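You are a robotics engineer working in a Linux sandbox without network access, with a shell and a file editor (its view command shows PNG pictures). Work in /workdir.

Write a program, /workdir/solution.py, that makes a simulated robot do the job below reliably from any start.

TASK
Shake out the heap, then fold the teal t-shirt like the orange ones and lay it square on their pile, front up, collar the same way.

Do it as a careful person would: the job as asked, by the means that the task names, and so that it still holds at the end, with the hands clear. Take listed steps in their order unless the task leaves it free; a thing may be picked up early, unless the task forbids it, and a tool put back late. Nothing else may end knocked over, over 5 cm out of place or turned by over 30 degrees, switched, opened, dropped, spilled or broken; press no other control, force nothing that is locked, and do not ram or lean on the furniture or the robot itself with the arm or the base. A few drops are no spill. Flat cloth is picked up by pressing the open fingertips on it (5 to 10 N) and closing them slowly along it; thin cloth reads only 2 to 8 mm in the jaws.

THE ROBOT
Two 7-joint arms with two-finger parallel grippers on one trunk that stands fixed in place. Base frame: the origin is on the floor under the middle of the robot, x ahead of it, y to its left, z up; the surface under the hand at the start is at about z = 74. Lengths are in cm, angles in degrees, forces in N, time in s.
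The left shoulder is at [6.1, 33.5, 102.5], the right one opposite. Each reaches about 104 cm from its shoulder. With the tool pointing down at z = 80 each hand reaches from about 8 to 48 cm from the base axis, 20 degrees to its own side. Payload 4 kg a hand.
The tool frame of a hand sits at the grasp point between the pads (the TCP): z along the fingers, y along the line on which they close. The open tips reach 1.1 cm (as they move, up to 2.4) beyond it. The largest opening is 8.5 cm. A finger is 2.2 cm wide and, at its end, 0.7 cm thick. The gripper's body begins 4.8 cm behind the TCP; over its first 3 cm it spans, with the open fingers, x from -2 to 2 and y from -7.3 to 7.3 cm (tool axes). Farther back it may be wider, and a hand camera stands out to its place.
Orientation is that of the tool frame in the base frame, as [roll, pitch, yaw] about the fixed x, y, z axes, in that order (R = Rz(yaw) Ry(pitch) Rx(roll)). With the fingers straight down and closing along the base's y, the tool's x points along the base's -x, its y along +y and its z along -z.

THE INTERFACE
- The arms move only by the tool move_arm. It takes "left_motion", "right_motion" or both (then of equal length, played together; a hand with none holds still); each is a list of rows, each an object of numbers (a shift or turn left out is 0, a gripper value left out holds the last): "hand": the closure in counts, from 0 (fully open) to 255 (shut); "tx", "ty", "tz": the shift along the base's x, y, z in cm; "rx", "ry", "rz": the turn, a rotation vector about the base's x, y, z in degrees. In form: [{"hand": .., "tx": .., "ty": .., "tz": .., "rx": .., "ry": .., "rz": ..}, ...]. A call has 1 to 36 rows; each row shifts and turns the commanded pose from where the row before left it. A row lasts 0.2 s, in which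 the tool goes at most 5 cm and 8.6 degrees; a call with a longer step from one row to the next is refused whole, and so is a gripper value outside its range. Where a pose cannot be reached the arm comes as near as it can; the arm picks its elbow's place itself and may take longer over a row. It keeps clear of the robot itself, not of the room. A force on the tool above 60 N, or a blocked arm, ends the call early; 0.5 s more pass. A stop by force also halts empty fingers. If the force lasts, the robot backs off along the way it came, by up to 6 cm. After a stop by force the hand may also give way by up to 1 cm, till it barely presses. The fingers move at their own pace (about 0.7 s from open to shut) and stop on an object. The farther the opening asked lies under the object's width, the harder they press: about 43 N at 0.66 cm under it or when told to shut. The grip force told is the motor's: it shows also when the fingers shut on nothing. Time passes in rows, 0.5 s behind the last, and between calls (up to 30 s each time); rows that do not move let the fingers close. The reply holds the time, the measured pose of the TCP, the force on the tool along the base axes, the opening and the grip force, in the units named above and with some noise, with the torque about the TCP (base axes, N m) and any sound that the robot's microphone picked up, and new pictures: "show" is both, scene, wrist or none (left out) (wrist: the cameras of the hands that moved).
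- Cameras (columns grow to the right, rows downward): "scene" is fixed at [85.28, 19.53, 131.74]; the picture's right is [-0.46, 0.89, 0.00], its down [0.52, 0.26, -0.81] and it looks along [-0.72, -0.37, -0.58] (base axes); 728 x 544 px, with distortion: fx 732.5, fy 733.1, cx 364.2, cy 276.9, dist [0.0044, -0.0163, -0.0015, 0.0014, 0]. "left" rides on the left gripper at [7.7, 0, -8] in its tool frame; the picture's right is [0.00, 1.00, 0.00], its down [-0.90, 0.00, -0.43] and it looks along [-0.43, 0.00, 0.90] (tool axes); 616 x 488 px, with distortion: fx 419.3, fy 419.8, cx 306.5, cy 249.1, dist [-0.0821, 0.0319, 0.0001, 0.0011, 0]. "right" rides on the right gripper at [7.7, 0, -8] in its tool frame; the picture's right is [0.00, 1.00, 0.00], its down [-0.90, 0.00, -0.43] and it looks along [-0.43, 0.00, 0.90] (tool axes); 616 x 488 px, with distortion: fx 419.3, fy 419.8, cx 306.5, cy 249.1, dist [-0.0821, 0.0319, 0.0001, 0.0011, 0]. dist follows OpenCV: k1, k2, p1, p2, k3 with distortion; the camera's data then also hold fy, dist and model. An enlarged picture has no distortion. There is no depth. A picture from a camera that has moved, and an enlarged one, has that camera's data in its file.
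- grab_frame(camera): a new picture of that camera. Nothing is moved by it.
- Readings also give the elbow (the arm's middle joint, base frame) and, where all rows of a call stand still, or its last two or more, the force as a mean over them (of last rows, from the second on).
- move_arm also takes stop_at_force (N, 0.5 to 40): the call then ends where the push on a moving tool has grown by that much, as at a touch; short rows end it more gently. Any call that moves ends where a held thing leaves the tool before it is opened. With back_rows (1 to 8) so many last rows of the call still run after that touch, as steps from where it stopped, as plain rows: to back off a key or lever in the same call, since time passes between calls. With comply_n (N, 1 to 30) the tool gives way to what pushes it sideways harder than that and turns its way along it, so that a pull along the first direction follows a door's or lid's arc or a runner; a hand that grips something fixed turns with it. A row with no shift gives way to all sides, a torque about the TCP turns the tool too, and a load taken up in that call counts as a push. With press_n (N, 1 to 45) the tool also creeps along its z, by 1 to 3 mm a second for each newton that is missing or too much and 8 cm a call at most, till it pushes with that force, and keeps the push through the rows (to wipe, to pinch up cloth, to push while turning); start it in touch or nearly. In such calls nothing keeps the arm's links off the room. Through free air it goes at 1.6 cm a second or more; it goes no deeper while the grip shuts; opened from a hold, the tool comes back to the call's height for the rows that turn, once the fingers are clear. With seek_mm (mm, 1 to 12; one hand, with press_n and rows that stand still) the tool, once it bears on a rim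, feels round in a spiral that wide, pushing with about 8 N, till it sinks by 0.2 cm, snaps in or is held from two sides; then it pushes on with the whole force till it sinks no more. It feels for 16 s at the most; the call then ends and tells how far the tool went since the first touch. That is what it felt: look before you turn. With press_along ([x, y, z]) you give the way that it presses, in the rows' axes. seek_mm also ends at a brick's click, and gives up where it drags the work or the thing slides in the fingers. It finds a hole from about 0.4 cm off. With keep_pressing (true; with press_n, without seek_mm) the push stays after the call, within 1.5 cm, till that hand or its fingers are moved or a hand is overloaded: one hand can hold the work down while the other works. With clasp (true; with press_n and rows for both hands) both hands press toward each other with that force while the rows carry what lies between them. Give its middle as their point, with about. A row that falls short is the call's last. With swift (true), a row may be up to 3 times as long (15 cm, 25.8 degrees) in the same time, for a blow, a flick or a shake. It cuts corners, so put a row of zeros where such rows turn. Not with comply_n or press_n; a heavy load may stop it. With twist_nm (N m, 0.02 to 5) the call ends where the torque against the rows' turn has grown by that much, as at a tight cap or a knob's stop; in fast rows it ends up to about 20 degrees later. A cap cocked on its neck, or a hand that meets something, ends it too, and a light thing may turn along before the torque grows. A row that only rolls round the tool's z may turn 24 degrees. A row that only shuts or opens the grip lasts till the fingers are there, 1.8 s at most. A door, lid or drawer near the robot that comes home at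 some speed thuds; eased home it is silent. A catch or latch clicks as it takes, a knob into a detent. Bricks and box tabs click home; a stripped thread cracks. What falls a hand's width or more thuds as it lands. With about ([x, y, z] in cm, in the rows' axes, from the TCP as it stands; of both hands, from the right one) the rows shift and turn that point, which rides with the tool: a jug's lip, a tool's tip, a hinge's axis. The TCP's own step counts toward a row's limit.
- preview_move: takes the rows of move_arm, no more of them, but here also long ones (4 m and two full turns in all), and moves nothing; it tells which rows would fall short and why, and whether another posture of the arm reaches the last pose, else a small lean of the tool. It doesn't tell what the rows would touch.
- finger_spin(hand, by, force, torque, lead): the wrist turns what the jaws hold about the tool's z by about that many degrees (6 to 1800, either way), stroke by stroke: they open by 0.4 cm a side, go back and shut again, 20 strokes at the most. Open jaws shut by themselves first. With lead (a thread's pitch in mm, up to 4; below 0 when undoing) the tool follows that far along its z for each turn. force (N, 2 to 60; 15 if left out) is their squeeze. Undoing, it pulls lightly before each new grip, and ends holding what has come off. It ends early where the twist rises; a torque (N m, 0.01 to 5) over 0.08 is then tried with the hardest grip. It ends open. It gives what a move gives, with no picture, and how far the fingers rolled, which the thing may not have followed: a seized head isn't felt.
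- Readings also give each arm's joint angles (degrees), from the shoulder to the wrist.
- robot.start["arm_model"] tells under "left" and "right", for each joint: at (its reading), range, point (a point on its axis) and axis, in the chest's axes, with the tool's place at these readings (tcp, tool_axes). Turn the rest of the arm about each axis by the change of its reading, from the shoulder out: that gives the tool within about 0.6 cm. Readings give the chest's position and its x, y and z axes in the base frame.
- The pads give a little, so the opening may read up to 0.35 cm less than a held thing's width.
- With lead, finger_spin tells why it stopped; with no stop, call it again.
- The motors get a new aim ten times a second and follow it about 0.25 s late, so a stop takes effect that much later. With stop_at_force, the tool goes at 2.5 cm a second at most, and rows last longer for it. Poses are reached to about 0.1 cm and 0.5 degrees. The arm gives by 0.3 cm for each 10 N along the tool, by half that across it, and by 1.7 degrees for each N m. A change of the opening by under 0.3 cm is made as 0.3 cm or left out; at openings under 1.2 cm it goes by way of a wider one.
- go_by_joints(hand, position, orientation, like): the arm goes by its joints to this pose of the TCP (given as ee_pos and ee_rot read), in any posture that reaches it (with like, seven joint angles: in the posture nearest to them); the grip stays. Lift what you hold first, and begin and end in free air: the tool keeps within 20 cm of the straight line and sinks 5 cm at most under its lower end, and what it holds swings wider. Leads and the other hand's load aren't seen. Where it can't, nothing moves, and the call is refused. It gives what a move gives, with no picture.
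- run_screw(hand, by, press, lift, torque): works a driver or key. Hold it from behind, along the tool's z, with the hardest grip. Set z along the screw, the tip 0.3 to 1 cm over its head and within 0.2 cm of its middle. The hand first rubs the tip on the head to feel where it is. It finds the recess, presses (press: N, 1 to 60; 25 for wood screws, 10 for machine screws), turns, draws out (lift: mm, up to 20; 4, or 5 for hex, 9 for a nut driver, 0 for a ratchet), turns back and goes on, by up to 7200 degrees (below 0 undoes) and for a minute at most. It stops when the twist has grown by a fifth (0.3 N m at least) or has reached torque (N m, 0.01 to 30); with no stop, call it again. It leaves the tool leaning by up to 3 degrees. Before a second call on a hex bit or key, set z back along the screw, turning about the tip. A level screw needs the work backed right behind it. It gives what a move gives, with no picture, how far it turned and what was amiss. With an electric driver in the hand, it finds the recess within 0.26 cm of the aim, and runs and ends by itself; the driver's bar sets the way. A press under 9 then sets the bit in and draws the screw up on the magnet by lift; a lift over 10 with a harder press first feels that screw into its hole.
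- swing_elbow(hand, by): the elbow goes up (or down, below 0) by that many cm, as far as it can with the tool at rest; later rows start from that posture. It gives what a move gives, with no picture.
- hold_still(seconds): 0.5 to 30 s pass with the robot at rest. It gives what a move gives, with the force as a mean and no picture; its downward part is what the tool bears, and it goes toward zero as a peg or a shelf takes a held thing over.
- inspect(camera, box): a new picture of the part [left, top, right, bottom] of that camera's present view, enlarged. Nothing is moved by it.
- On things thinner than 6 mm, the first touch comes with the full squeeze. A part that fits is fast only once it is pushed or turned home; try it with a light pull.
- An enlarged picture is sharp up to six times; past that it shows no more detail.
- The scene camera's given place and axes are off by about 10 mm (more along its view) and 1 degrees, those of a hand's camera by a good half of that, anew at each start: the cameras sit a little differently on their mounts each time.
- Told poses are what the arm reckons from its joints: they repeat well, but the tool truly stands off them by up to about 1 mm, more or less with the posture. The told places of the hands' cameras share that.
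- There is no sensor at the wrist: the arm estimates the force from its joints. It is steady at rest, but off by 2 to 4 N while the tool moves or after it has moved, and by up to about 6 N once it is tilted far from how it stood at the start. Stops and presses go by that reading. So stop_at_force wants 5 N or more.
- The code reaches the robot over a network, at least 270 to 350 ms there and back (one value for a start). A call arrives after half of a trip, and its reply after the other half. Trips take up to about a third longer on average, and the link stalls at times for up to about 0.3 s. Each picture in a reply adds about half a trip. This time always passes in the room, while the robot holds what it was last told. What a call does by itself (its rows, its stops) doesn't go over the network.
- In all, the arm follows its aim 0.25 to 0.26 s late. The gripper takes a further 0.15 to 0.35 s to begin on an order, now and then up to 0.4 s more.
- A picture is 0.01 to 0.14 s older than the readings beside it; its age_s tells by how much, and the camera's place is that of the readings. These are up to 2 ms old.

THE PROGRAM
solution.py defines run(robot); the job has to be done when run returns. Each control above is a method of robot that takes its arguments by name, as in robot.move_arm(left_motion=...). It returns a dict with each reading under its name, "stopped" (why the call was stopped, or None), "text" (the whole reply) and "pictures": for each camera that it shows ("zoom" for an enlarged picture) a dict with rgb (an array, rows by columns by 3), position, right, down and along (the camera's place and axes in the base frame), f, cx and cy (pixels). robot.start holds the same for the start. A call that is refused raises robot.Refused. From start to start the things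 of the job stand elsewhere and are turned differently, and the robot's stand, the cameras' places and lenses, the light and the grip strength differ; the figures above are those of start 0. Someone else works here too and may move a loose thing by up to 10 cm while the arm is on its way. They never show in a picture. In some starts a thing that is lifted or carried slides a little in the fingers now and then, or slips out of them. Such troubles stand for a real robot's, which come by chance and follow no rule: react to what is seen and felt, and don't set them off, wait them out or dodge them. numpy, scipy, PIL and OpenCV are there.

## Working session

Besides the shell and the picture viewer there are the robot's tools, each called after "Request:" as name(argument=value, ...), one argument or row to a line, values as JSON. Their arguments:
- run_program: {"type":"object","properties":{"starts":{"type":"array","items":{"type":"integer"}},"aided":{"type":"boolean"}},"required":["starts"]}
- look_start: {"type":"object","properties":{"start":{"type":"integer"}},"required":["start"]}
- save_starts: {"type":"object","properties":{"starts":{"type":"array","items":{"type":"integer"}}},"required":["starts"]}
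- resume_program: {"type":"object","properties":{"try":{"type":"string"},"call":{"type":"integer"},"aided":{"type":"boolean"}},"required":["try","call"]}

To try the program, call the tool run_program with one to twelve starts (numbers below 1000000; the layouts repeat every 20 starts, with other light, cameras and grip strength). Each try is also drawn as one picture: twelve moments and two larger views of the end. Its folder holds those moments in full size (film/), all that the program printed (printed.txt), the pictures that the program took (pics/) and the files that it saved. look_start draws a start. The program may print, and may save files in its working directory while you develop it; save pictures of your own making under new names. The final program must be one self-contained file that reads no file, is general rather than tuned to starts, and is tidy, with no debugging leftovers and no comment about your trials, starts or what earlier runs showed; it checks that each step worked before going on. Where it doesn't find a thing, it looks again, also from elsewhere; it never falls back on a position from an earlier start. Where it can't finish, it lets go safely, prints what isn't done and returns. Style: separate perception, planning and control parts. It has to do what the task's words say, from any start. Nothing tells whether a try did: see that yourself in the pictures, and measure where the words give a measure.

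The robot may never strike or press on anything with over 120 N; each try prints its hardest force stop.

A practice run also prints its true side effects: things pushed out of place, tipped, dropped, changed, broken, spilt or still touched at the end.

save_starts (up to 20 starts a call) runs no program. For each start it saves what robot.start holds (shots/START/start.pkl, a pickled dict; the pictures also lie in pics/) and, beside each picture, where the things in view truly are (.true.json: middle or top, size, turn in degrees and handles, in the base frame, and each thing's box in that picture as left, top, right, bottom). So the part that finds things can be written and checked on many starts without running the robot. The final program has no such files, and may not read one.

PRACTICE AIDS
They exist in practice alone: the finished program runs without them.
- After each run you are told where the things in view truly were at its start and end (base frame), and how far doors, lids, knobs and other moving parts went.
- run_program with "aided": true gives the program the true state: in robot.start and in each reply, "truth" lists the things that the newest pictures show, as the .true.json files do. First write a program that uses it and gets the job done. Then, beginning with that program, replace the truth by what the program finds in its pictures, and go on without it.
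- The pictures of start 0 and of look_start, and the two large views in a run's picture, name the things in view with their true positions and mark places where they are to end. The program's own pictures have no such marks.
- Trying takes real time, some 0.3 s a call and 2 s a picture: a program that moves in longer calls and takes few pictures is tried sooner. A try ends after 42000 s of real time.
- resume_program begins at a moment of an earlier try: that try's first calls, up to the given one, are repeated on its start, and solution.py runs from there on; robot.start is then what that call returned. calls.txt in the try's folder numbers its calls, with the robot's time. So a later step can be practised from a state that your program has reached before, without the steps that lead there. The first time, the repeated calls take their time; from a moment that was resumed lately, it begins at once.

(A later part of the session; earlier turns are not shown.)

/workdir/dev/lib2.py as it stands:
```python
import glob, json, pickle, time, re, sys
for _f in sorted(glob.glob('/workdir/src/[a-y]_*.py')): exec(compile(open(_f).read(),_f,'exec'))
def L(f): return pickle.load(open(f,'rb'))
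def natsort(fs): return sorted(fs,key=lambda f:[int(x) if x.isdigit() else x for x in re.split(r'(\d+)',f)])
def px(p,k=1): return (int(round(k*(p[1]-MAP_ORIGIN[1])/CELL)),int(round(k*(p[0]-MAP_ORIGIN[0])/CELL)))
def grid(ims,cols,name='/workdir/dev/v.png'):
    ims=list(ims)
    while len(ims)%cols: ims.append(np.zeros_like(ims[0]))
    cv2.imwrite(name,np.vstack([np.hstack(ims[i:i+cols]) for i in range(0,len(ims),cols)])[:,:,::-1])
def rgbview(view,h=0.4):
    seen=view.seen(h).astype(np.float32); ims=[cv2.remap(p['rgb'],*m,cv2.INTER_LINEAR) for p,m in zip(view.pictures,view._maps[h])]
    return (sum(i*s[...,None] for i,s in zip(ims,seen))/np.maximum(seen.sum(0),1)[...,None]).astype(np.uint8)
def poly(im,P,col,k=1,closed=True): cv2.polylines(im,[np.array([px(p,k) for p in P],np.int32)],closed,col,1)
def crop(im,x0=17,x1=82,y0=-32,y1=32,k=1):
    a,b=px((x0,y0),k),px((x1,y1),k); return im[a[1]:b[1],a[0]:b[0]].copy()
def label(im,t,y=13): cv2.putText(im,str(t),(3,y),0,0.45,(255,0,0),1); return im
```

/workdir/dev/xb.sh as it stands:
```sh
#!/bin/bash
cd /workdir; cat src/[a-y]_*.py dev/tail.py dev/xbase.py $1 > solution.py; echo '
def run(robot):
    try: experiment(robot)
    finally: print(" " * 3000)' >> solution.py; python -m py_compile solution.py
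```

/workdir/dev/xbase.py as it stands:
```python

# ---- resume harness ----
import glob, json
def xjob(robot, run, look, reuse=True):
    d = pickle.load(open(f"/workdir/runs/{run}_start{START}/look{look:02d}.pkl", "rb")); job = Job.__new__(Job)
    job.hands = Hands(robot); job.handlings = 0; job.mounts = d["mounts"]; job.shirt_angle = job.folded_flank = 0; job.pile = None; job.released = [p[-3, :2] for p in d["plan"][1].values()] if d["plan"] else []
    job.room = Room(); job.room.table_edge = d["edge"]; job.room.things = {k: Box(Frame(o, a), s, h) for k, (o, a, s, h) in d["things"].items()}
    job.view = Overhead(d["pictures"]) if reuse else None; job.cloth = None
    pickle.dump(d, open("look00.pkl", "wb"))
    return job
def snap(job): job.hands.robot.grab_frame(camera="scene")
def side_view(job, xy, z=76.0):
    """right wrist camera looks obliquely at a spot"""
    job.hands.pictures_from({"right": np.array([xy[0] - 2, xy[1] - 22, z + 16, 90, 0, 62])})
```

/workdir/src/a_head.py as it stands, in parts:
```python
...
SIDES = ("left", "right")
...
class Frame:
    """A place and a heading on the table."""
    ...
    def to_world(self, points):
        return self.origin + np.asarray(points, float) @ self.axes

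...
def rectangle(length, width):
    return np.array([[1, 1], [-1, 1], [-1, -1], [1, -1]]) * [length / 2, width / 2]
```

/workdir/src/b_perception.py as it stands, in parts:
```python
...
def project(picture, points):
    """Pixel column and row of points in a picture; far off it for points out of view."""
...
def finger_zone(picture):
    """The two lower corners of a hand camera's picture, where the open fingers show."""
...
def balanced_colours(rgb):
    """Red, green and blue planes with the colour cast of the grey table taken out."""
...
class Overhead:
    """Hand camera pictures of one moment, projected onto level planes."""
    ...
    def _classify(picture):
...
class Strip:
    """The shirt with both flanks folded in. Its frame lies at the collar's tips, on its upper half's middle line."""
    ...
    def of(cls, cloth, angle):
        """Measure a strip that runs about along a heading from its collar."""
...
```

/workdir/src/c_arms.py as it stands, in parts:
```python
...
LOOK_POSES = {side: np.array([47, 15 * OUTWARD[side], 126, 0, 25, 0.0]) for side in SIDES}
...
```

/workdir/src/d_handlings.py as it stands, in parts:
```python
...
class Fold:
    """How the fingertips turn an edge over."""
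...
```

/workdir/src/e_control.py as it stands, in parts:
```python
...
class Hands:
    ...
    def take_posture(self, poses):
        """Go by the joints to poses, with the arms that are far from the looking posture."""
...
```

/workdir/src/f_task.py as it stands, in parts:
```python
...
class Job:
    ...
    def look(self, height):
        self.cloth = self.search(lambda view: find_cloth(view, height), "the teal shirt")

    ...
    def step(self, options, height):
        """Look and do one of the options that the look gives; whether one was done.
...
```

View /workdir/dev/v.png

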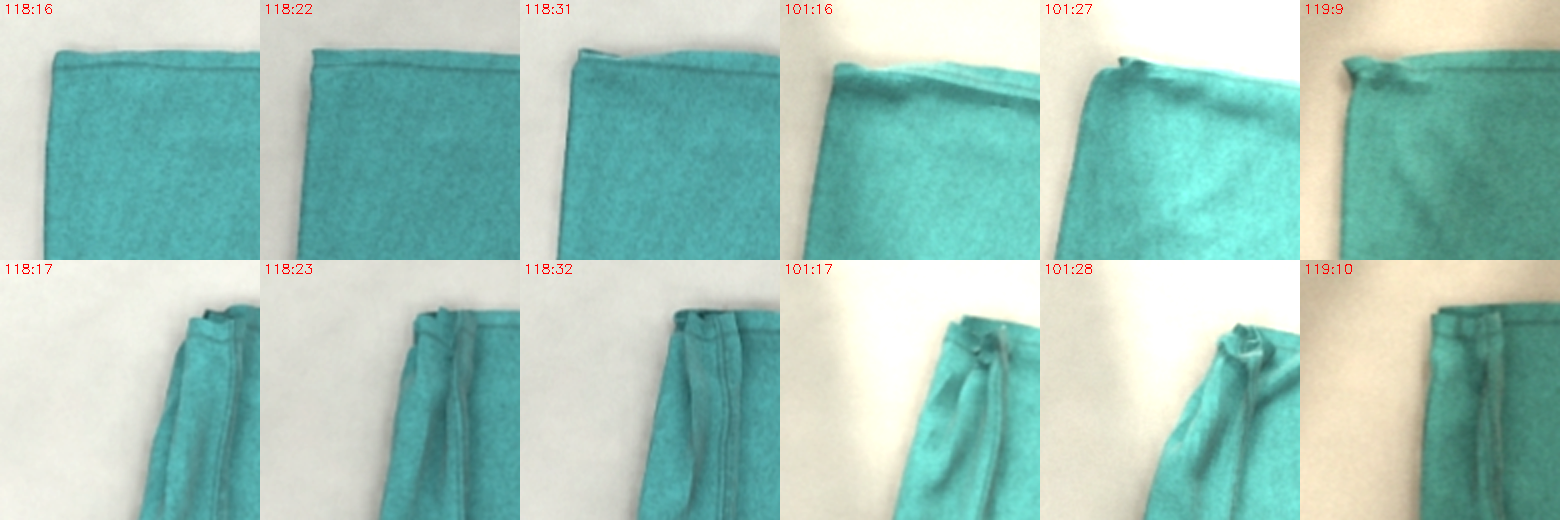

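```bash
cd /workdir && grep -n -E " 48[5-9]\.[0-9] s" runs/024_start118/calls.txt; grep -n -E " 44[4-8]\.[0-9] s" runs/024_start101/calls.txt; sed -n '/^LOOK 8 /,/^LOOK 11 /p' runs/024_start101/printed.txt | grep -E "DO|press|n=2[0-9]" | cut -c1-250 | sed 's/real=[0-9]*//'; ls shots | wc -l; ls shots/0; cat > dev/x1.py <<'E'
def experiment(robot):
    SCENE[0] = False
    g = globals(); g["SEAM_FOLD"] = Fold(1.3, 0.2, 3.2, 2.0)
    job = xjob(robot, "024", 16)
    job.hands.take_posture(LOOK_POSES)
    job.step(job.first_flank_folds, 0.4) and job.step(job.second_flank_folds, 0.5)
    job.look(0.7); st = Strip.of(job.cloth, job.shirt_angle); print("   strip", st.collar_offset, st.hem_offset, st.widths.round(1))
E
dev/xb.sh dev/x1.py
```

```text
135:135 485.4 s move_arm
136:136 487.4 s preview_move
132:132 444.0 s move_arm
133:133 445.9 s preview_move
DO stretch {'right': ([31.7, -10.5, 76.3, -44.5, 0.0, 0.0], [22.8, -24.9, 77.2, 6.1, -14.0, -6.0]), 'left': ([67.2, 18.7, 76.3, -28.5, 0.0, 0.0], [22.4, 17.0, 77.3, 22.0, -6.0, 4.0])}
   t=236.6  n=20 {} None | l [67.2, 18.7, 77.6] F[-1.7, 0.5, 1.2] w3.6 g0.0 q7=12.6 el[41, 27, 124] | r [31.7, -10.5, 77.6] F[0.4, 1.9, 1.1] w3.63 g0.0 q7=-90.5 el[24, -19, 138] |
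   t=239.2  n=3 {'press_n': 8.0} None | r [31.7, -10.4, 76.8] F[-0.1, 1.2, 7.7] w0.24 g33.4 q7=-90.9 el[25, -19, 137] | l [67.2, 18.6, 76.6] F[-3.8, 4.6, 7.8] w0.0 g27.6 q7=12.5 el[42, 26, 124] |
DO stretch {'right': ([31.7, -9.0, 76.3, -77.3, 0.0, 0.0], [22.8, -24.8, 77.2, -25.1, -14.0, -6.0]), 'left': ([66.9, 18.3, 76.3, -28.1, 0.0, 0.0], [22.4, 16.9, 77.3, 24.1, -6.0, 2.0])}
   t=253.7  n=22 {} None | l [66.9, 18.2, 77.5] F[-0.7, 5.1, 0.6] w3.6 g0.0 q7=12.8 el[41, 26, 125] | r [31.8, -9.0, 77.6] F[-0.4, 1.8, 2.0] w3.6 g0.1 q7=-126.2 el[24, -19, 137] |
   t=256.1  n=3 {'press_n': 8.0} None | r [31.8, -8.9, 76.9] F[0.0, 2.3, 6.9] w0.33 g33.4 q7=-126.2 el[25, -18, 137] | l [67.0, 18.2, 76.6] F[-3.5, 3.1, 7.8] w0.0 g27.4 q7=12.7 el[41, 26, 124] |
DO stretch {'right': ([33.4, -9.0, 76.3, -50.0, 0.0, 0.0], [22.7, -24.2, 77.2, 0.9, -12.0, -8.0]), 'left': ([66.4, 17.3, 76.3, -30.6, 0.0, 0.0], [22.4, 16.3, 77.3, 20.3, -4.0, 4.0])}
   t=270.8  n=20 {} None | l [66.5, 17.3, 77.5] F[-1.7, 3.0, 0.9] w3.63 g0.1 q7=14.0 el[41, 26, 125] | r [33.3, -9.1, 77.6] F[0.7, 2.9, 1.2] w3.63 g0.0 q7=-95.4 el[25, -19, 137] |
   t=274.0  n=3 {'press_n': 8.0} None | r [33.5, -9.0, 76.9] F[1.3, 3.9, 8.1] w0.39 g28.8 q7=-95.6 el[25, -18, 137] | l [66.6, 17.2, 76.6] F[-1.5, 3.2, 8.2] w0.0 g24.2 q7=14.0 el[41, 26, 124] |
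20
pics
start.pkl
```

Request:
save_starts(
  starts=[1000,1001,1002,1003,1004,1005,1006,1007,1008,1009,1010,1011,1012,1013,1014,1015,1016,1017,1018,1019],
)

```text
shots/1000: start.pkl, pics/000_scene.true.json, pics/000_right.true.json, pics/000_left.true.json
shots/1001: start.pkl, pics/000_scene.true.json, pics/000_right.true.json, pics/000_left.true.json
shots/1002: start.pkl, pics/000_scene.true.json, pics/000_right.true.json, pics/000_left.true.json
shots/1003: start.pkl, pics/000_scene.true.json, pics/000_right.true.json, pics/000_left.true.json
shots/1004: start.pkl, pics/000_scene.true.json, pics/000_right.true.json, pics/000_left.true.json
shots/1005: start.pkl, pics/000_scene.true.json, pics/000_right.true.json, pics/000_left.true.json
shots/1006: start.pkl, pics/000_scene.true.json, pics/000_right.true.json, pics/000_left.true.json
shots/1007: start.pkl, pics/000_scene.true.json, pics/000_right.true.json, pics/000_left.true.json
shots/1008: start.pkl, pics/000_scene.true.json, pics/000_right.true.json, pics/000_left.true.json
shots/1009: start.pkl, pics/000_scene.true.json, pics/000_right.true.json, pics/000_left.true.json
shots/1010: start.pkl, pics/000_scene.true.json, pics/000_right.true.json, pics/000_left.true.json
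shots/1011: start.pkl, pics/000_scene.true.json, pics/000_right.true.json, pics/000_left.true.json
shots/1012: start.pkl, pics/000_scene.true.json, pics/000_right.true.json, pics/000_left.true.json
shots/1013: start.pkl, pics/000_scene.true.json, pics/000_right.true.json, pics/000_left.true.json
shots/1014: start.pkl, pics/000_scene.true.json, pics/000_right.true.json, pics/000_left.true.json
shots/1015: start.pkl, pics/000_scene.true.json, pics/000_right.true.json, pics/000_left.true.json
shots/1016: start.pkl, pics/000_scene.true.json, pics/000_right.true.json, pics/000_left.true.json
shots/1017: start.pkl, pics/000_scene.true.json, pics/000_right.true.json, pics/000_left.true.json
shots/1018: start.pkl, pics/000_scene.true.json, pics/000_right.true.json, pics/000_left.true.json
shots/1019: start.pkl, pics/000_scene.true.json, pics/000_right.true.json, pics/000_left.true.json
```

Request:
save_starts(
  starts=[1020,1021,1022,1023,1024,1025,1026,1027,1028,1029,1030,1031,1032,1033,1034,1035,1036,1037,1038,1039],
)

```text
shots/1020: start.pkl, pics/000_scene.true.json, pics/000_right.true.json, pics/000_left.true.json
shots/1021: start.pkl, pics/000_scene.true.json, pics/000_right.true.json, pics/000_left.true.json
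shots/1022: start.pkl, pics/000_scene.true.json, pics/000_right.true.json, pics/000_left.true.json
shots/1023: start.pkl, pics/000_scene.true.json, pics/000_right.true.json, pics/000_left.true.json
shots/1024: start.pkl, pics/000_scene.true.json, pics/000_right.true.json, pics/000_left.true.json
shots/1025: start.pkl, pics/000_scene.true.json, pics/000_right.true.json, pics/000_left.true.json
shots/1026: start.pkl, pics/000_scene.true.json, pics/000_right.true.json, pics/000_left.true.json
shots/1027: start.pkl, pics/000_scene.true.json, pics/000_right.true.json, pics/000_left.true.json
shots/1028: start.pkl, pics/000_scene.true.json, pics/000_right.true.json, pics/000_left.true.json
shots/1029: start.pkl, pics/000_scene.true.json, pics/000_right.true.json, pics/000_left.true.json
shots/1030: start.pkl, pics/000_scene.true.json, pics/000_right.true.json, pics/000_left.true.json
shots/1031: start.pkl, pics/000_scene.true.json, pics/000_right.true.json, pics/000_left.true.json
shots/1032: start.pkl, pics/000_scene.true.json, pics/000_right.true.json, pics/000_left.true.json
shots/1033: start.pkl, pics/000_scene.true.json, pics/000_right.true.json, pics/000_left.true.json
shots/1034: start.pkl, pics/000_scene.true.json, pics/000_right.true.json, pics/000_left.true.json
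shots/1035: start.pkl, pics/000_scene.true.json, pics/000_right.true.json, pics/000_left.true.json
shots/1036: start.pkl, pics/000_scene.true.json, pics/000_right.true.json, pics/000_left.true.json
shots/1037: start.pkl, pics/000_scene.true.json, pics/000_right.true.json, pics/000_left.true.json
shots/1038: start.pkl, pics/000_scene.true.json, pics/000_right.true.json, pics/000_left.true.json
shots/1039: start.pkl, pics/000_scene.true.json, pics/000_right.true.json, pics/000_left.true.json
```

Request:
save_starts(
  starts=[1040,1041,1042,1043,1044,1045,1046,1047,1048,1049,1050,1051,1052,1053,1054,1055,1056,1057,1058,1059],
)

```text
shots/1040: start.pkl, pics/000_scene.true.json, pics/000_right.true.json, pics/000_left.true.json
shots/1041: start.pkl, pics/000_scene.true.json, pics/000_right.true.json, pics/000_left.true.json
shots/1042: start.pkl, pics/000_scene.true.json, pics/000_right.true.json, pics/000_left.true.json
shots/1043: start.pkl, pics/000_scene.true.json, pics/000_right.true.json, pics/000_left.true.json
shots/1044: start.pkl, pics/000_scene.true.json, pics/000_right.true.json, pics/000_left.true.json
shots/1045: start.pkl, pics/000_scene.true.json, pics/000_right.true.json, pics/000_left.true.json
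shots/1046: start.pkl, pics/000_scene.true.json, pics/000_right.true.json, pics/000_left.true.json
shots/1047: start.pkl, pics/000_scene.true.json, pics/000_right.true.json, pics/000_left.true.json
shots/1048: start.pkl, pics/000_scene.true.json, pics/000_right.true.json, pics/000_left.true.json
shots/1049: start.pkl, pics/000_scene.true.json, pics/000_right.true.json, pics/000_left.true.json
shots/1050: start.pkl, pics/000_scene.true.json, pics/000_right.true.json, pics/000_left.true.json
shots/1051: start.pkl, pics/000_scene.true.json, pics/000_right.true.json, pics/000_left.true.json
shots/1052: start.pkl, pics/000_scene.true.json, pics/000_right.true.json, pics/000_left.true.json
shots/1053: start.pkl, pics/000_scene.true.json, pics/000_right.true.json, pics/000_left.true.json
shots/1054: start.pkl, pics/000_scene.true.json, pics/000_right.true.json, pics/000_left.true.json
shots/1055: start.pkl, pics/000_scene.true.json, pics/000_right.true.json, pics/000_left.true.json
shots/1056: start.pkl, pics/000_scene.true.json, pics/000_right.true.json, pics/000_left.true.json
shots/1057: start.pkl, pics/000_scene.true.json, pics/000_right.true.json, pics/000_left.true.json
shots/1058: start.pkl, pics/000_scene.true.json, pics/000_right.true.json, pics/000_left.true.json
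shots/1059: start.pkl, pics/000_scene.true.json, pics/000_right.true.json, pics/000_left.true.json
```

Request:
resume_program(
  try="024_start118",
  call=135,
  aided=true,
)

```text
start 118: the program ran to its end; ended at 512 s after 8 calls; force stops 0; side effects: none; picture: runs/028_start118/film.png
truly, at the start (base frame, cm): teal t-shirt middle [43.5, -1.3, 77.4], its own corners (two of the hem, then the upper outer ends) [[42.8, -5.7, 74.1], [40.8, -0.7, 74.2], [42.5, 10.3, 74.1], [49.3, -5.2, 74.1]], the middle of its top edge [43.6, 1.6, 79.7], 18% lying open; folded orange t-shirt middle [43.7, 36.0, 78.0], turned -71.0 degrees; folded orange t-shirt middle [44.0, 36.8, 75.9], turned -74.0 degrees; laundry board middle [44.1, 36.6, 74.4], turned -73.0 degrees; laundry tub middle [58.6, -31.9, 78.2], turned -111.0 degrees
truly, at the end (base frame, cm): teal t-shirt middle [49.3, -2.0, 74.8], its own corners (two of the hem, then the upper outer ends) [[70.5, 5.2, 77.8], [71.9, -15.1, 74.6], [44.0, -17.9, 75.0], [37.5, 7.3, 76.5]], the middle of its top edge [30.4, -0.7, 74.3], 70% lying open
```

```bash
cd /workdir && grep -E "edges|strip|DO|press|n=[5-9] " runs/025_start118/printed.txt | cut -c1-260; python - <<'E'
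exec(open('/workdir/dev/lib2.py').read())
ims=[]
for s in range(1000,1060):
    d=L(f'/workdir/shots/{s}/start.pkl'); p=d['pictures']['left']
    ims.append(label(cv2.resize(p['rgb'],None,fx=0.26,fy=0.26,interpolation=cv2.INTER_AREA),s))
grid(ims,10)
E
```

```text
grep: runs/025_start118/printed.txt: No such file or directory
```

View /workdir/dev/v.png

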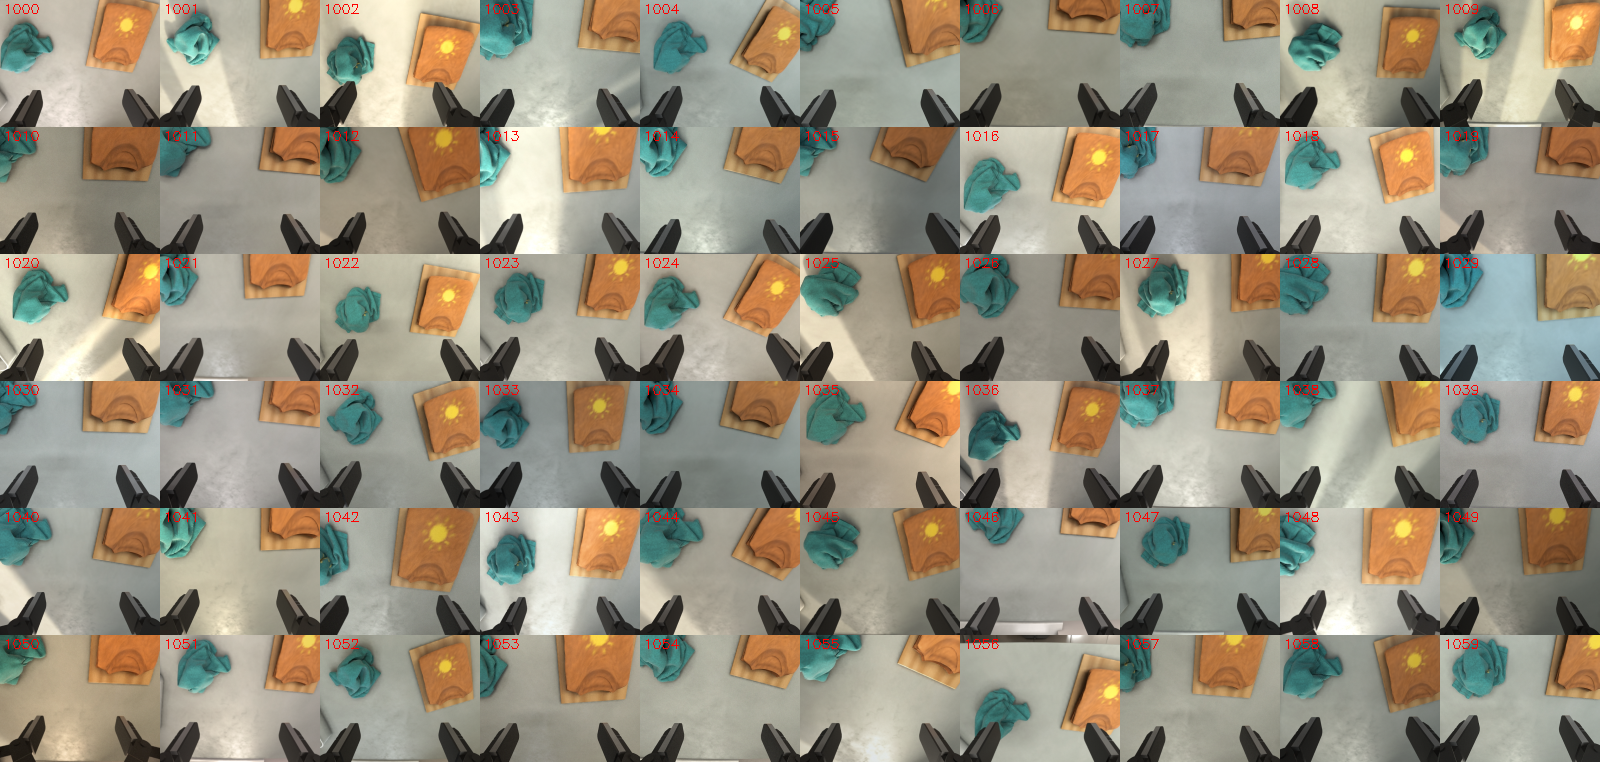

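```bash
cd /workdir && grep -E "edges|strip|DO|press|n=[5-9] " runs/028_start118/printed.txt | cut -c1-260; cat > dev/t_colour.py <<'E'
exec(open('/workdir/dev/lib2.py').read())
import os
def region(p,poly3):
    u,v=project(p,np.array(poly3,float)); m=np.zeros(p['rgb'].shape[:2],np.uint8)
    if (u==-99).any(): return m>0
    cv2.fillPoly(m,[np.round(np.column_stack([u,v])).astype(np.int32)],1); return (m>0)&~finger_zone(p)
rows=[];ims=[]
for s in sorted(int(x) for x in os.listdir('/workdir/shots')):
    d=L(f'/workdir/shots/{s}/start.pkl'); out=[]
    for side in SIDES:
        p=d['pictures'][side]; T=json.load(open(f'/workdir/shots/{s}/pics/000_{side}.true.json')); T=T if isinstance(T,list) else T.get('things',T)
        lay=Overhead._classify(p); r,g,b=balanced_colours(p['rgb'])
        o=[t for t in T if 'orange' in t['name']]
        if side=='left' and o:
            o=max(o,key=lambda t:t['centre'][2]); F=Frame(np.array(o['centre'][:2]),o['yaw']+90); z=lambda P:np.column_stack([F.to_world(P),np.full(len(P),78.9)])
            top=region(p,z(rectangle(7,13)+[4.5,0])); sun=region(p,z(rectangle(1.4,1.4)+[-4.6,0]))
            if top.sum()>200: out.append(f"orange {lay['orange'][top].mean():.2f} r/g {np.median((r/g)[top]):.2f} r/b {np.median((r/b)[top]):.2f}")
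            if sun.sum()>50: out.append(f"sun {lay['yellow'][sun].mean():.2f} g/r {np.median((g/r)[sun]):.2f} g/b {np.median((g/b)[sun]):.2f}")
            w=(lay['warm']>0)&(lay['orange']==0)&(lay['yellow']==0); w=cv2.erode(np.uint8(w),np.ones((5,5),np.uint8))>0
            if w.sum()>50: out.append(f"board r/g {np.median((r/g)[w]):.2f} g/b {np.median((g/b)[w]):.2f}")
        t=cv2.erode(np.uint8(lay['teal']),np.ones((7,7),np.uint8))>0
        if t.sum()>300: out.append(f"teal g/r {np.percentile((g/r)[t],1):.2f} b/g {np.percentile((b/g)[t],1):.2f}-{np.percentile((b/g)[t],99):.2f}")
        raw=p['rgb'][300:,220:400].reshape(-1,3); c=np.median(raw,axis=0); out.append(f"cast {c.max()/c.min():.2f}")
        if side=='left' and str(s) in sys.argv:
            v=p['rgb']//3
            for n,c in (('warm',(120,60,0)),('orange',(255,90,0)),('teal',(0,200,200)),('yellow',(255,255,0))): v[lay[n]>0]=c
            ims+= [label(cv2.resize(x,None,fx=0.42,fy=0.42,interpolation=cv2.INTER_AREA),s) for x in (p['rgb'],v)]
    print(s,' | '.join(out))
if ims: grid(ims,6)
E
python dev/t_colour.py 1029 1013 1055 1009 1050 1035 1038 1048 1002 1017 1033 1010 | cut -c1-220
```

```text
   edges [18.9 18.8 17.8 16.4 15.6 15.6 15.8 15.8 15.7 15.5 15.3] [17.3 16.8 17.  15.6 15.2 15.4 15.4 15.6 15.7 15.9 15.5]
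DO fold a flank {'left': ([41.7, 15.6, 76.2, -0.2, 20.0, -0.1], [41.6, 5.8, 78.8, -0.2, 20.0, -0.1]), 'right': ([69.1, 13.2, 76.2, -0.2, 20.0, -0.1], [69.0, 6.3, 79.4, -0.2, 20.0, -0.1])}
   t=498.5 real=4909 n=3 {'press_n': 8.0} None | l [41.8, 15.5, 76.9] F[-0.6, -1.0, 8.8] w0.7 g4.3 q7=-76.4 el[21, 12, 136] | r [69.6, 13.3, 76.8] F[-2.5, -0.9, 7.0] w0.23 g27.8 q7=-47.8 el[37, -7, 115] |
   t=500.7 real=4965 n=6 {} None | l [41.6, 6.0, 78.4] F[-0.5, 0.6, 0.7] w0.66 g3.9 q7=-80.4 el[20, 12, 136] | r [68.9, 6.2, 78.4] F[-1.6, 1.0, -3.0] w0.23 g27.5 q7=-45.0 el[36, -11, 122] |
   t=505.1 real=5042 n=6 {} None | l [41.6, 2.8, 90.7] F[-0.7, 0.6, 0.1] w3.0 g0.0 q7=-69.9 el[17, 21, 141] | r [69.0, 4.3, 91.2] F[0.0, 0.0, -2.4] w3.04 g0.0 q7=-41.1 el[34, -14, 128] |
   edges [9.5 9.1 8.6 8.7 8.7 8.6 8.3 7.7 7.  6.  5.6] [17.9 18.1 18.  16.8 16.  15.8 15.8 15.8 16.  16.1 15.9]
   strip 3.7274902826400846 -2.1806843221110634 [27.8 26.9 26.7 25.  24.7 24.6 24.2 23.8 23.  22.1 21.2]
0 orange 0.94 r/g 1.51 r/b 2.43 | sun 1.00 g/r 0.91 g/b 2.44 | board r/g 1.28 g/b 1.38 | teal g/r 1.42 b/g 0.99-1.05 | cast 1.07 | teal g/r 1.45 b/g 0.98-1.06 | cast 1.07
1 orange 1.00 r/g 1.57 r/b 2.54 | board r/g 1.29 g/b 1.40 | teal g/r 1.41 b/g 1.02-1.07 | cast 1.08 | teal g/r 1.47 b/g 1.00-1.04 | cast 1.03
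2 orange 1.00 r/g 1.55 r/b 2.47 | sun 1.00 g/r 0.87 g/b 2.76 | board r/g 1.29 g/b 1.36 | teal g/r 1.48 b/g 1.02-1.06 | cast 1.18 | teal g/r 1.49 b/g 0.99-1.06 | cast 1.18
3 orange 1.00 r/g 1.55 r/b 2.47 | sun 1.00 g/r 0.87 g/b 2.59 | board r/g 1.28 g/b 1.36 | teal g/r 1.49 b/g 1.03-1.07 | cast 1.02 | teal g/r 1.58 b/g 0.97-1.06 | cast 1.08
4 orange 1.00 r/g 1.54 r/b 2.45 | sun 1.00 g/r 1.01 g/b 2.24 | board r/g 1.28 g/b 1.38 | teal g/r 1.41 b/g 1.02-1.05 | cast 1.06 | teal g/r 1.44 b/g 0.98-1.04 | cast 1.03
5 orange 1.00 r/g 1.54 r/b 2.46 | sun 1.00 g/r 0.87 g/b 2.67 | board r/g 1.28 g/b 1.36 | teal g/r 1.50 b/g 0.99-1.08 | cast 1.06 | teal g/r 1.48 b/g 0.97-1.09 | cast 1.05
6 orange 1.00 r/g 1.54 r/b 2.49 | board r/g 1.29 g/b 1.39 | teal g/r 1.45 b/g 1.01-1.07 | cast 1.05 | teal g/r 1.61 b/g 1.00-1.06 | cast 1.04
7 orange 1.00 r/g 1.54 r/b 2.51 | sun 1.00 g/r 0.92 g/b 2.14 | board r/g 1.30 g/b 1.44 | teal g/r 1.41 b/g 1.01-1.05 | cast 1.11 | teal g/r 1.47 b/g 0.98-1.04 | cast 1.26
8 orange 1.00 r/g 1.56 r/b 2.52 | sun 1.00 g/r 0.86 g/b 2.94 | board r/g 1.28 g/b 1.36 | teal g/r 1.53 b/g 1.02-1.06 | cast 1.20 | teal g/r 1.42 b/g 0.99-1.06 | cast 1.09
9 orange 1.00 r/g 1.53 r/b 2.49 | sun 1.00 g/r 0.98 g/b 2.08 | board r/g 1.29 g/b 1.40 | teal g/r 1.45 b/g 1.01-1.06 | cast 1.19 | teal g/r 1.46 b/g 0.98-1.05 | cast 1.15
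10 orange 1.00 r/g 1.55 r/b 2.47 | sun 0.83 g/r 0.85 g/b 2.45 | board r/g 1.30 g/b 1.40 | teal g/r 1.43 b/g 1.02-1.06 | cast 1.11 | teal g/r 1.44 b/g 0.99-1.05 | cast 1.11
11 orange 1.00 r/g 1.54 r/b 2.47 | sun 1.00 g/r 0.87 g/b 2.59 | board r/g 1.28 g/b 1.38 | teal g/r 1.40 b/g 1.02-1.06 | cast 1.08 | teal g/r 1.41 b/g 0.99-1.05 | cast 1.14
12 orange 1.00 r/g 1.56 r/b 2.54 | sun 1.00 g/r 0.85 g/b 2.83 | board r/g 1.29 g/b 1.37 | teal g/r 1.46 b/g 0.98-1.09 | cast 1.10 | teal g/r 1.49 b/g 0.97-1.07 | cast 1.05
13 orange 1.00 r/g 1.54 r/b 2.44 | sun 1.00 g/r 0.87 g/b 2.60 | board r/g 1.30 g/b 1.39 | teal g/r 1.42 b/g 1.02-1.07 | cast 1.03 | teal g/r 1.46 b/g 0.99-1.04 | cast 1.05
14 orange 1.00 r/g 1.54 r/b 2.54 | board r/g 1.28 g/b 1.41 | teal g/r 1.46 b/g 1.00-1.09 | cast 1.07 | teal g/r 1.48 b/g 0.98-1.08 | cast 1.04
15 orange 1.00 r/g 1.56 r/b 2.56 | sun 1.00 g/r 0.89 g/b 2.43 | board r/g 1.29 g/b 1.39 | teal g/r 1.45 b/g 1.00-1.09 | cast 1.12 | teal g/r 1.40 b/g 0.96-1.08 | cast 1.10
16 orange 1.00 r/g 1.53 r/b 2.42 | sun 1.00 g/r 0.86 g/b 2.74 | board r/g 1.26 g/b 1.32 | teal g/r 1.45 b/g 1.00-1.07 | cast 1.04 | teal g/r 1.48 b/g 0.98-1.04 | cast 1.02
17 orange 1.00 r/g 1.56 r/b 2.48 | board r/g 1.30 g/b 1.39 | teal g/r 1.46 b/g 1.00-1.10 | cast 1.05 | teal g/r 1.49 b/g 0.98-1.08 | cast 1.13
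18 orange 1.00 r/g 1.52 r/b 2.39 | sun 1.00 g/r 0.87 g/b 2.85 | board r/g 1.27 g/b 1.39 | teal g/r 1.44 b/g 0.99-1.09 | cast 1.14 | teal g/r 1.43 b/g 0.95-1.07 | cast 1.23
19 orange 1.00 r/g 1.53 r/b 2.49 | sun 0.99 g/r 0.88 g/b 2.58 | board r/g 1.29 g/b 1.41 | teal g/r 1.44 b/g 0.99-1.06 | cast 1.11 | teal g/r 1.43 b/g 0.96-1.04 | cast 1.15
1000 orange 1.00 r/g 1.52 r/b 2.46 | sun 1.00 g/r 0.91 g/b 2.25 | board r/g 1.27 g/b 1.35 | teal g/r 1.40 b/g 0.98-1.06 | cast 1.11 | teal g/r 1.39 b/g 0.98-1.06 | cast 1.01
1001 orange 1.00 r/g 1.51 r/b 2.43 | sun 1.00 g/r 0.92 g/b 2.17 | board r/g 1.28 g/b 1.39 | teal g/r 1.40 b/g 0.99-1.09 | cast 1.14 | teal g/r 1.40 b/g 0.97-1.04 | cast 1.21
1002 orange 1.00 r/g 1.51 r/b 2.41 | sun 1.00 g/r 0.99 g/b 2.27 | board r/g 1.25 g/b 1.34 | teal g/r 1.42 b/g 1.02-1.09 | cast 1.21 | teal g/r 1.48 b/g 0.98-1.07 | cast 1.19
1003 orange 1.00 r/g 1.54 r/b 2.43 | board r/g 1.30 g/b 1.39 | teal g/r 1.46 b/g 1.02-1.11 | cast 1.07 | teal g/r 1.48 b/g 1.00-1.08 | cast 1.11
1004 orange 1.00 r/g 1.51 r/b 2.39 | sun 1.00 g/r 0.91 g/b 2.06 | board r/g 1.27 g/b 1.35 | teal g/r 1.48 b/g 1.03-1.07 | cast 1.06 | teal g/r 1.43 b/g 0.98-1.05 | cast 1.06
1005 orange 1.00 r/g 1.55 r/b 2.42 | board r/g 1.31 g/b 1.39 | teal g/r 1.46 b/g 1.00-1.07 | cast 1.07 | teal g/r 1.41 b/g 0.98-1.06 | cast 1.09
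1006 orange 1.00 r/g 1.57 r/b 2.53 | board r/g 1.28 g/b 1.37 | teal g/r 1.40 b/g 0.99-1.08 | cast 1.16 | teal g/r 1.44 b/g 0.98-1.07 | cast 1.16
1007 orange 1.00 r/g 1.53 r/b 2.45 | board r/g 1.29 g/b 1.38 | teal g/r 1.43 b/g 1.00-1.07 | cast 1.07 | teal g/r 1.48 b/g 0.99-1.05 | cast 1.08
1008 orange 1.00 r/g 1.54 r/b 2.43 | sun 1.00 g/r 0.86 g/b 2.81 | board r/g 1.26 g/b 1.35 | teal g/r 1.45 b/g 1.01-1.12 | cast 1.14 | teal g/r 1.38 b/g 0.98-1.10 | cast 1.22
1009 orange 0.99 r/g 1.52 r/b 2.43 | sun 0.00 g/r 1.01 g/b 1.44 | board r/g 1.30 g/b 1.46 | teal g/r 1.41 b/g 0.98-1.10 | cast 1.19 | teal g/r 1.38 b/g 0.95-1.07 | cast 1.18
1010 orange 1.00 r/g 1.57 r/b 2.48 | board r/g 1.30 g/b 1.37 | teal g/r 1.43 b/g 1.00-1.11 | cast 1.18 | teal g/r 1.43 b/g 0.98-1.09 | cast 1.25
1011 orange 1.00 r/g 1.57 r/b 2.50 | board r/g 1.31 g/b 1.40 | teal g/r 1.41 b/g 1.02-1.08 | cast 1.09 | teal g/r 1.40 b/g 0.96-1.06 | cast 1.14
1012 orange 1.00 r/g 1.56 r/b 2.52 | sun 1.00 g/r 0.86 g/b 2.95 | board r/g 1.30 g/b 1.39 | teal g/r 1.39 b/g 1.00-1.09 | cast 1.23 | teal g/r 1.43 b/g 0.98-1.08 | cast 1.24
1013 orange 1.00 r/g 1.55 r/b 2.47 | sun 1.00 g/r 0.89 g/b 2.74 | board r/g 1.29 g/b 1.40 | teal g/r 1.37 b/g 1.00-1.10 | cast 1.10 | teal g/r 1.38 b/g 1.00-1.08 | cast 1.06
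1014 orange 1.00 r/g 1.56 r/b 2.48 | board r/g 1.30 g/b 1.39 | teal g/r 1.38 b/g 1.00-1.09 | cast 1.07 | teal g/r 1.40 b/g 0.99-1.09 | cast 1.05
1015 orange 1.00 r/g 1.58 r/b 2.48 | board r/g 1.31 g/b 1.36 | teal g/r 1.43 b/g 1.00-1.12 | cast 1.08 | teal g/r 1.49 b/g 0.99-1.10 | cast 1.15
1016 orange 1.00 r/g 1.52 r/b 2.47 | sun 1.00 g/r 0.97 g/b 2.38 | board r/g 1.27 g/b 1.36 | teal g/r 1.45 b/g 1.01-1.07 | cast 1.10 | teal g/r 1.45 b/g 0.98-1.07 | cast 1.12
1017 orange 1.00 r/g 1.54 r/b 2.49 | board r/g 1.28 g/b 1.39 | teal g/r 1.47 b/g 1.01-1.06 | cast 1.05 | teal g/r 1.46 b/g 1.00-1.05 | cast 1.02
1018 orange 1.00 r/g 1.52 r/b 2.42 | sun 1.00 g/r 1.01 g/b 2.54 | board r/g 1.27 g/b 1.34 | teal g/r 1.43 b/g 1.02-1.05 | cast 1.09 | teal g/r 1.41 b/g 0.98-1.05 | cast 1.10
1019 orange 1.00 r/g 1.55 r/b 2.43 | board r/g 1.31 g/b 1.38 | teal g/r 1.44 b/g 1.01-1.10 | cast 1.10 | teal g/r 1.46 b/g 0.98-1.09 | cast 1.17
1020 orange 1.00 r/g 1.57 r/b 2.62 | sun 1.00 g/r 0.99 g/b 2.31 | board r/g 1.31 g/b 1.43 | teal g/r 1.42 b/g 1.00-1.05 | cast 1.18 | teal g/r 1.39 b/g 0.98-1.04 | cast 1.05
1021 orange 1.00 r/g 1.55 r/b 2.53 | board r/g 1.28 g/b 1.40 | teal g/r 1.43 b/g 1.00-1.10 | cast 1.10 | teal g/r 1.48 b/g 0.99-1.08 | cast 1.07
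1022 orange 1.00 r/g 1.51 r/b 2.41 | sun 1.00 g/r 0.97 g/b 1.95 | board r/g 1.26 g/b 1.35 | teal g/r 1.48 b/g 1.02-1.05 | cast 1.16 | teal g/r 1.51 b/g 0.98-1.04 | cast 1.21
1023 orange 1.00 r/g 1.55 r/b 2.49 | sun 1.00 g/r 0.87 g/b 2.66 | board r/g 1.30 g/b 1.38 | teal g/r 1.45 b/g 1.02-1.06 | cast 1.10 | teal g/r 1.49 b/g 1.00-1.04 | cast 1.03
1024 orange 1.00 r/g 1.53 r/b 2.44 | sun 0.85 g/r 0.89 g/b 2.39 | board r/g 1.27 g/b 1.36 | teal g/r 1.43 b/g 0.98-1.06 | cast 1.11 | teal g/r 1.43 b/g 0.97-1.06 | cast 1.04
1025 orange 1.00 r/g 1.55 r/b 2.51 | sun 0.96 g/r 0.86 g/b 2.92 | board r/g 1.30 g/b 1.40 | teal g/r 1.49 b/g 1.01-1.05 | cast 1.21 | teal g/r 1.41 b/g 0.96-1.04 | cast 1.24
1026 orange 1.00 r/g 1.56 r/b 2.53 | board r/g 1.30 g/b 1.40 | teal g/r 1.43 b/g 1.02-1.06 | cast 1.12 | teal g/r 1.61 b/g 1.00-1.04 | cast 1.18
1027 orange 1.00 r/g 1.57 r/b 2.50 | sun 1.00 g/r 0.85 g/b 2.81 | board r/g 1.32 g/b 1.41 | teal g/r 1.41 b/g 1.02-1.07 | cast 1.20 | teal g/r 1.44 b/g 0.98-1.04 | cast 1.16
1028 orange 1.00 r/g 1.54 r/b 2.47 | sun 1.00 g/r 0.90 g/b 2.30 | board r/g 1.30 g/b 1.39 | teal g/r 1.50 b/g 1.01-1.07 | cast 1.05 | teal g/r 1.44 b/g 0.98-1.05 | cast 1.13
1029 orange 1.00 r/g 1.51 r/b 2.38 | sun 1.00 g/r 0.95 g/b 1.94 | board r/g 1.29 g/b 1.38 | teal g/r 1.39 b/g 0.99-1.09 | cast 1.21 | teal g/r 1.46 b/g 0.98-1.06 | cast 1.09
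1030 orange 1.00 r/g 1.53 r/b 2.44 | board r/g 1.28 g/b 1.38 | teal g/r 1.42 b/g 1.02-1.07 | cast 1.04 | teal g/r 1.41 b/g 0.98-1.06 | cast 1.05
1031 orange 1.00 r/g 1.53 r/b 2.43 | board r/g 1.29 g/b 1.40 | teal g/r 1.42 b/g 1.03-1.07 | cast 1.05 | teal g/r 1.43 b/g 0.99-1.06 | cast 1.01
1032 orange 1.00 r/g 1.54 r/b 2.45 | sun 1.00 g/r 0.85 g/b 2.74 | board r/g 1.28 g/b 1.34 | teal g/r 1.44 b/g 1.01-1.07 | cast 1.06 | teal g/r 1.45 b/g 1.00-1.07 | cast 1.08
1033 orange 1.00 r/g 1.56 r/b 2.49 | sun 1.00 g/r 0.85 g/b 2.84 | board r/g 1.28 g/b 1.34 | teal g/r 1.45 b/g 1.01-1.06 | cast 1.05 | teal g/r 1.41 b/g 1.00-1.05 | cast 1.03
1034 orange 1.00 r/g 1.56 r/b 2.50 | board r/g 1.29 g/b 1.40 | teal g/r 1.42 b/g 1.00-1.06 | cast 1.07 | teal g/r 1.40 b/g 0.98-1.06 | cast 1.05
1035 orange 1.00 r/g 1.53 r/b 2.52 | sun 1.00 g/r 1.06 g/b 1.95 | board r/g 1.28 g/b 1.42 | teal g/r 1.44 b/g 1.00-1.07 | cast 1.24 | teal g/r 1.41 b/g 0.96-1.06 | cast 1.18
1036 orange 1.00 r/g 1.53 r/b 2.41 | sun 1.00 g/r 0.88 g/b 2.61 | board r/g 1.26 g/b 1.36 | teal g/r 1.51 b/g 1.02-1.13 | cast 1.15 | teal g/r 1.43 b/g 0.96-1.06 | cast 1.12
1037 orange 1.00 r/g 1.54 r/b 2.49 | board r/g 1.29 g/b 1.41 | teal g/r 1.40 b/g 1.01-1.05 | cast 1.07 | teal g/r 1.47 b/g 1.00-1.05 | cast 1.04
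1038 orange 1.00 r/g 1.50 r/b 2.43 | board r/g 1.31 g/b 1.42 | teal g/r 1.42 b/g 1.02-1.07 | cast 1.09 | teal g/r 1.45 b/g 0.97-1.04 | cast 1.07
1039 orange 1.00 r/g 1.53 r/b 2.39 | sun 1.00 g/r 0.90 g/b 2.36 | board r/g 1.29 g/b 1.36 | teal g/r 1.46 b/g 1.01-1.08 | cast 1.04 | teal g/r 1.49 b/g 0.99-1.07 | cast 1.01
1040 orange 1.00 r/g 1.52 r/b 2.41 | board r/g 1.27 g/b 1.39 | teal g/r 1.40 b/g 1.01-1.10 | cast 1.07 | teal g/r 1.44 b/g 0.97-1.10 | cast 1.10
1041 orange 1.00 r/g 1.54 r/b 2.42 | board r/g 1.31 g/b 1.39 | teal g/r 1.37 b/g 0.99-1.08 | cast 1.20 | teal g/r 1.38 b/g 0.99-1.08 | cast 1.14
1042 orange 1.00 r/g 1.55 r/b 2.48 | sun 1.00 g/r 0.85 g/b 2.84 | board r/g 1.27 g/b 1.34 | teal g/r 1.47 b/g 1.01-1.07 | cast 1.06 | teal g/r 1.48 b/g 0.98-1.06 | cast 1.03
1043 orange 0.98 r/g 1.51 r/b 2.42 | sun 0.99 g/r 0.96 g/b 1.97 | board r/g 1.27 g/b 1.39 | teal g/r 1.44 b/g 1.02-1.10 | cast 1.04 | teal g/r 1.44 b/g 0.99-1.06 | cast 1.01
1044 orange 1.00 r/g 1.54 r/b 2.48 | board r/g 1.29 g/b 1.40 | teal g/r 1.41 b/g 1.00-1.07 | cast 1.14 | teal g/r 1.44 b/g 0.97-1.07 | cast 1.11
1045 orange 1.00 r/g 1.55 r/b 2.43 | sun 1.00 g/r 0.85 g/b 2.71 | board r/g 1.29 g/b 1.38 | teal g/r 1.49 b/g 1.02-1.10 | cast 1.15 | teal g/r 1.42 b/g 0.99-1.09 | cast 1.12
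1046 orange 1.00 r/g 1.56 r/b 2.49 | board r/g 1.28 g/b 1.37 | teal g/r 1.40 b/g 1.03-1.06 | cast 1.06 | teal g/r 1.48 b/g 1.00-1.05 | cast 1.03
1047 orange 1.00 r/g 1.53 r/b 2.45 | sun 1.00 g/r 0.91 g/b 2.17 | board r/g 1.31 g/b 1.40 | teal g/r 1.44 b/g 1.00-1.07 | cast 1.07 | teal g/r 1.45 b/g 0.98-1.07 | cast 1.10
1048 orange 1.00 r/g 1.51 r/b 2.42 | sun 1.00 g/r 0.92 g/b 2.20 | board r/g 1.26 g/b 1.36 | teal g/r 1.42 b/g 1.01-1.08 | cast 1.08 | teal g/r 1.38 b/g 1.00-1.07 | cast 1.12
1049 orange 1.00 r/g 1.56 r/b 2.53 | sun 1.00 g/r 0.86 g/b 2.90 | board r/g 1.29 g/b 1.38 | teal g/r 1.37 b/g 1.00-1.10 | cast 1.11 | teal g/r 1.39 b/g 0.97-1.06 | cast 1.07
1050 orange 1.00 r/g 1.55 r/b 2.56 | board r/g 1.30 g/b 1.42 | teal g/r 1.38 b/g 1.00-1.07 | cast 1.36 | teal g/r 1.43 b/g 0.98-1.05 | cast 1.24
1051 orange 1.00 r/g 1.52 r/b 2.44 | sun 1.00 g/r 0.93 g/b 2.05 | board r/g 1.30 g/b 1.39 | teal g/r 1.39 b/g 1.01-1.08 | cast 1.14 | teal g/r 1.41 b/g 0.99-1.07 | cast 1.11
1052 orange 1.00 r/g 1.55 r/b 2.52 | sun 1.00 g/r 0.85 g/b 2.88 | board r/g 1.29 g/b 1.38 | teal g/r 1.45 b/g 0.96-1.07 | cast 1.05 | teal g/r 1.51 b/g 0.96-1.08 | cast 1.07
1053 orange 1.00 r/g 1.55 r/b 2.51 | sun 1.00 g/r 0.88 g/b 2.61 | board r/g 1.27 g/b 1.39 | teal g/r 1.50 b/g 0.99-1.08 | cast 1.12 | teal g/r 1.48 b/g 1.00-1.09 | cast 1.20
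1054 orange 1.00 r/g 1.54 r/b 2.49 | board r/g 1.28 g/b 1.39 | teal g/r 1.43 b/g 1.01-1.06 | cast 1.09 | teal g/r 1.47 b/g 0.99-1.05 | cast 1.09
1055 orange 1.00 r/g 1.50 r/b 2.40 | board r/g 1.29 g/b 1.41 | teal g/r 1.37 b/g 1.02-1.09 | cast 1.10 | teal g/r 1.36 b/g 0.97-1.05 | cast 1.10
1056 orange 1.00 r/g 1.48 r/b 2.28 | sun 1.00 g/r 0.95 g/b 2.07 | board r/g 1.28 g/b 1.35 | teal g/r 1.46 b/g 1.02-1.05 | cast 1.08 | teal g/r 1.45 b/g 0.98-1.05 | cast 1.05
1057 orange 1.00 r/g 1.54 r/b 2.53 | sun 1.00 g/r 0.88 g/b 2.61 | board r/g 1.27 g/b 1.38 | teal g/r 1.48 b/g 1.00-1.06 | cast 1.10 | teal g/r 1.46 b/g 1.00-1.05 | cast 1.05
1058 orange 1.00 r/g 1.56 r/b 2.44 | sun 1.00 g/r 0.85 g/b 2.69 | board r/g 1.29 g/b 1.37 | teal g/r 1.42 b/g 1.02-1.08 | cast 1.07 | teal g/r 1.39 b/g 0.99-1.06 | cast 1.04
1059 orange 1.00 r/g 1.54 r/b 2.41 | sun 1.00 g/r 0.87 g/b 2.72 | board r/g 1.30 g/b 1.39 | teal g/r 1.43 b/g 1.02-1.07 | cast 1.07 | teal g/r 1.47 b/g 0.99-1.06 | cast 1.08
```

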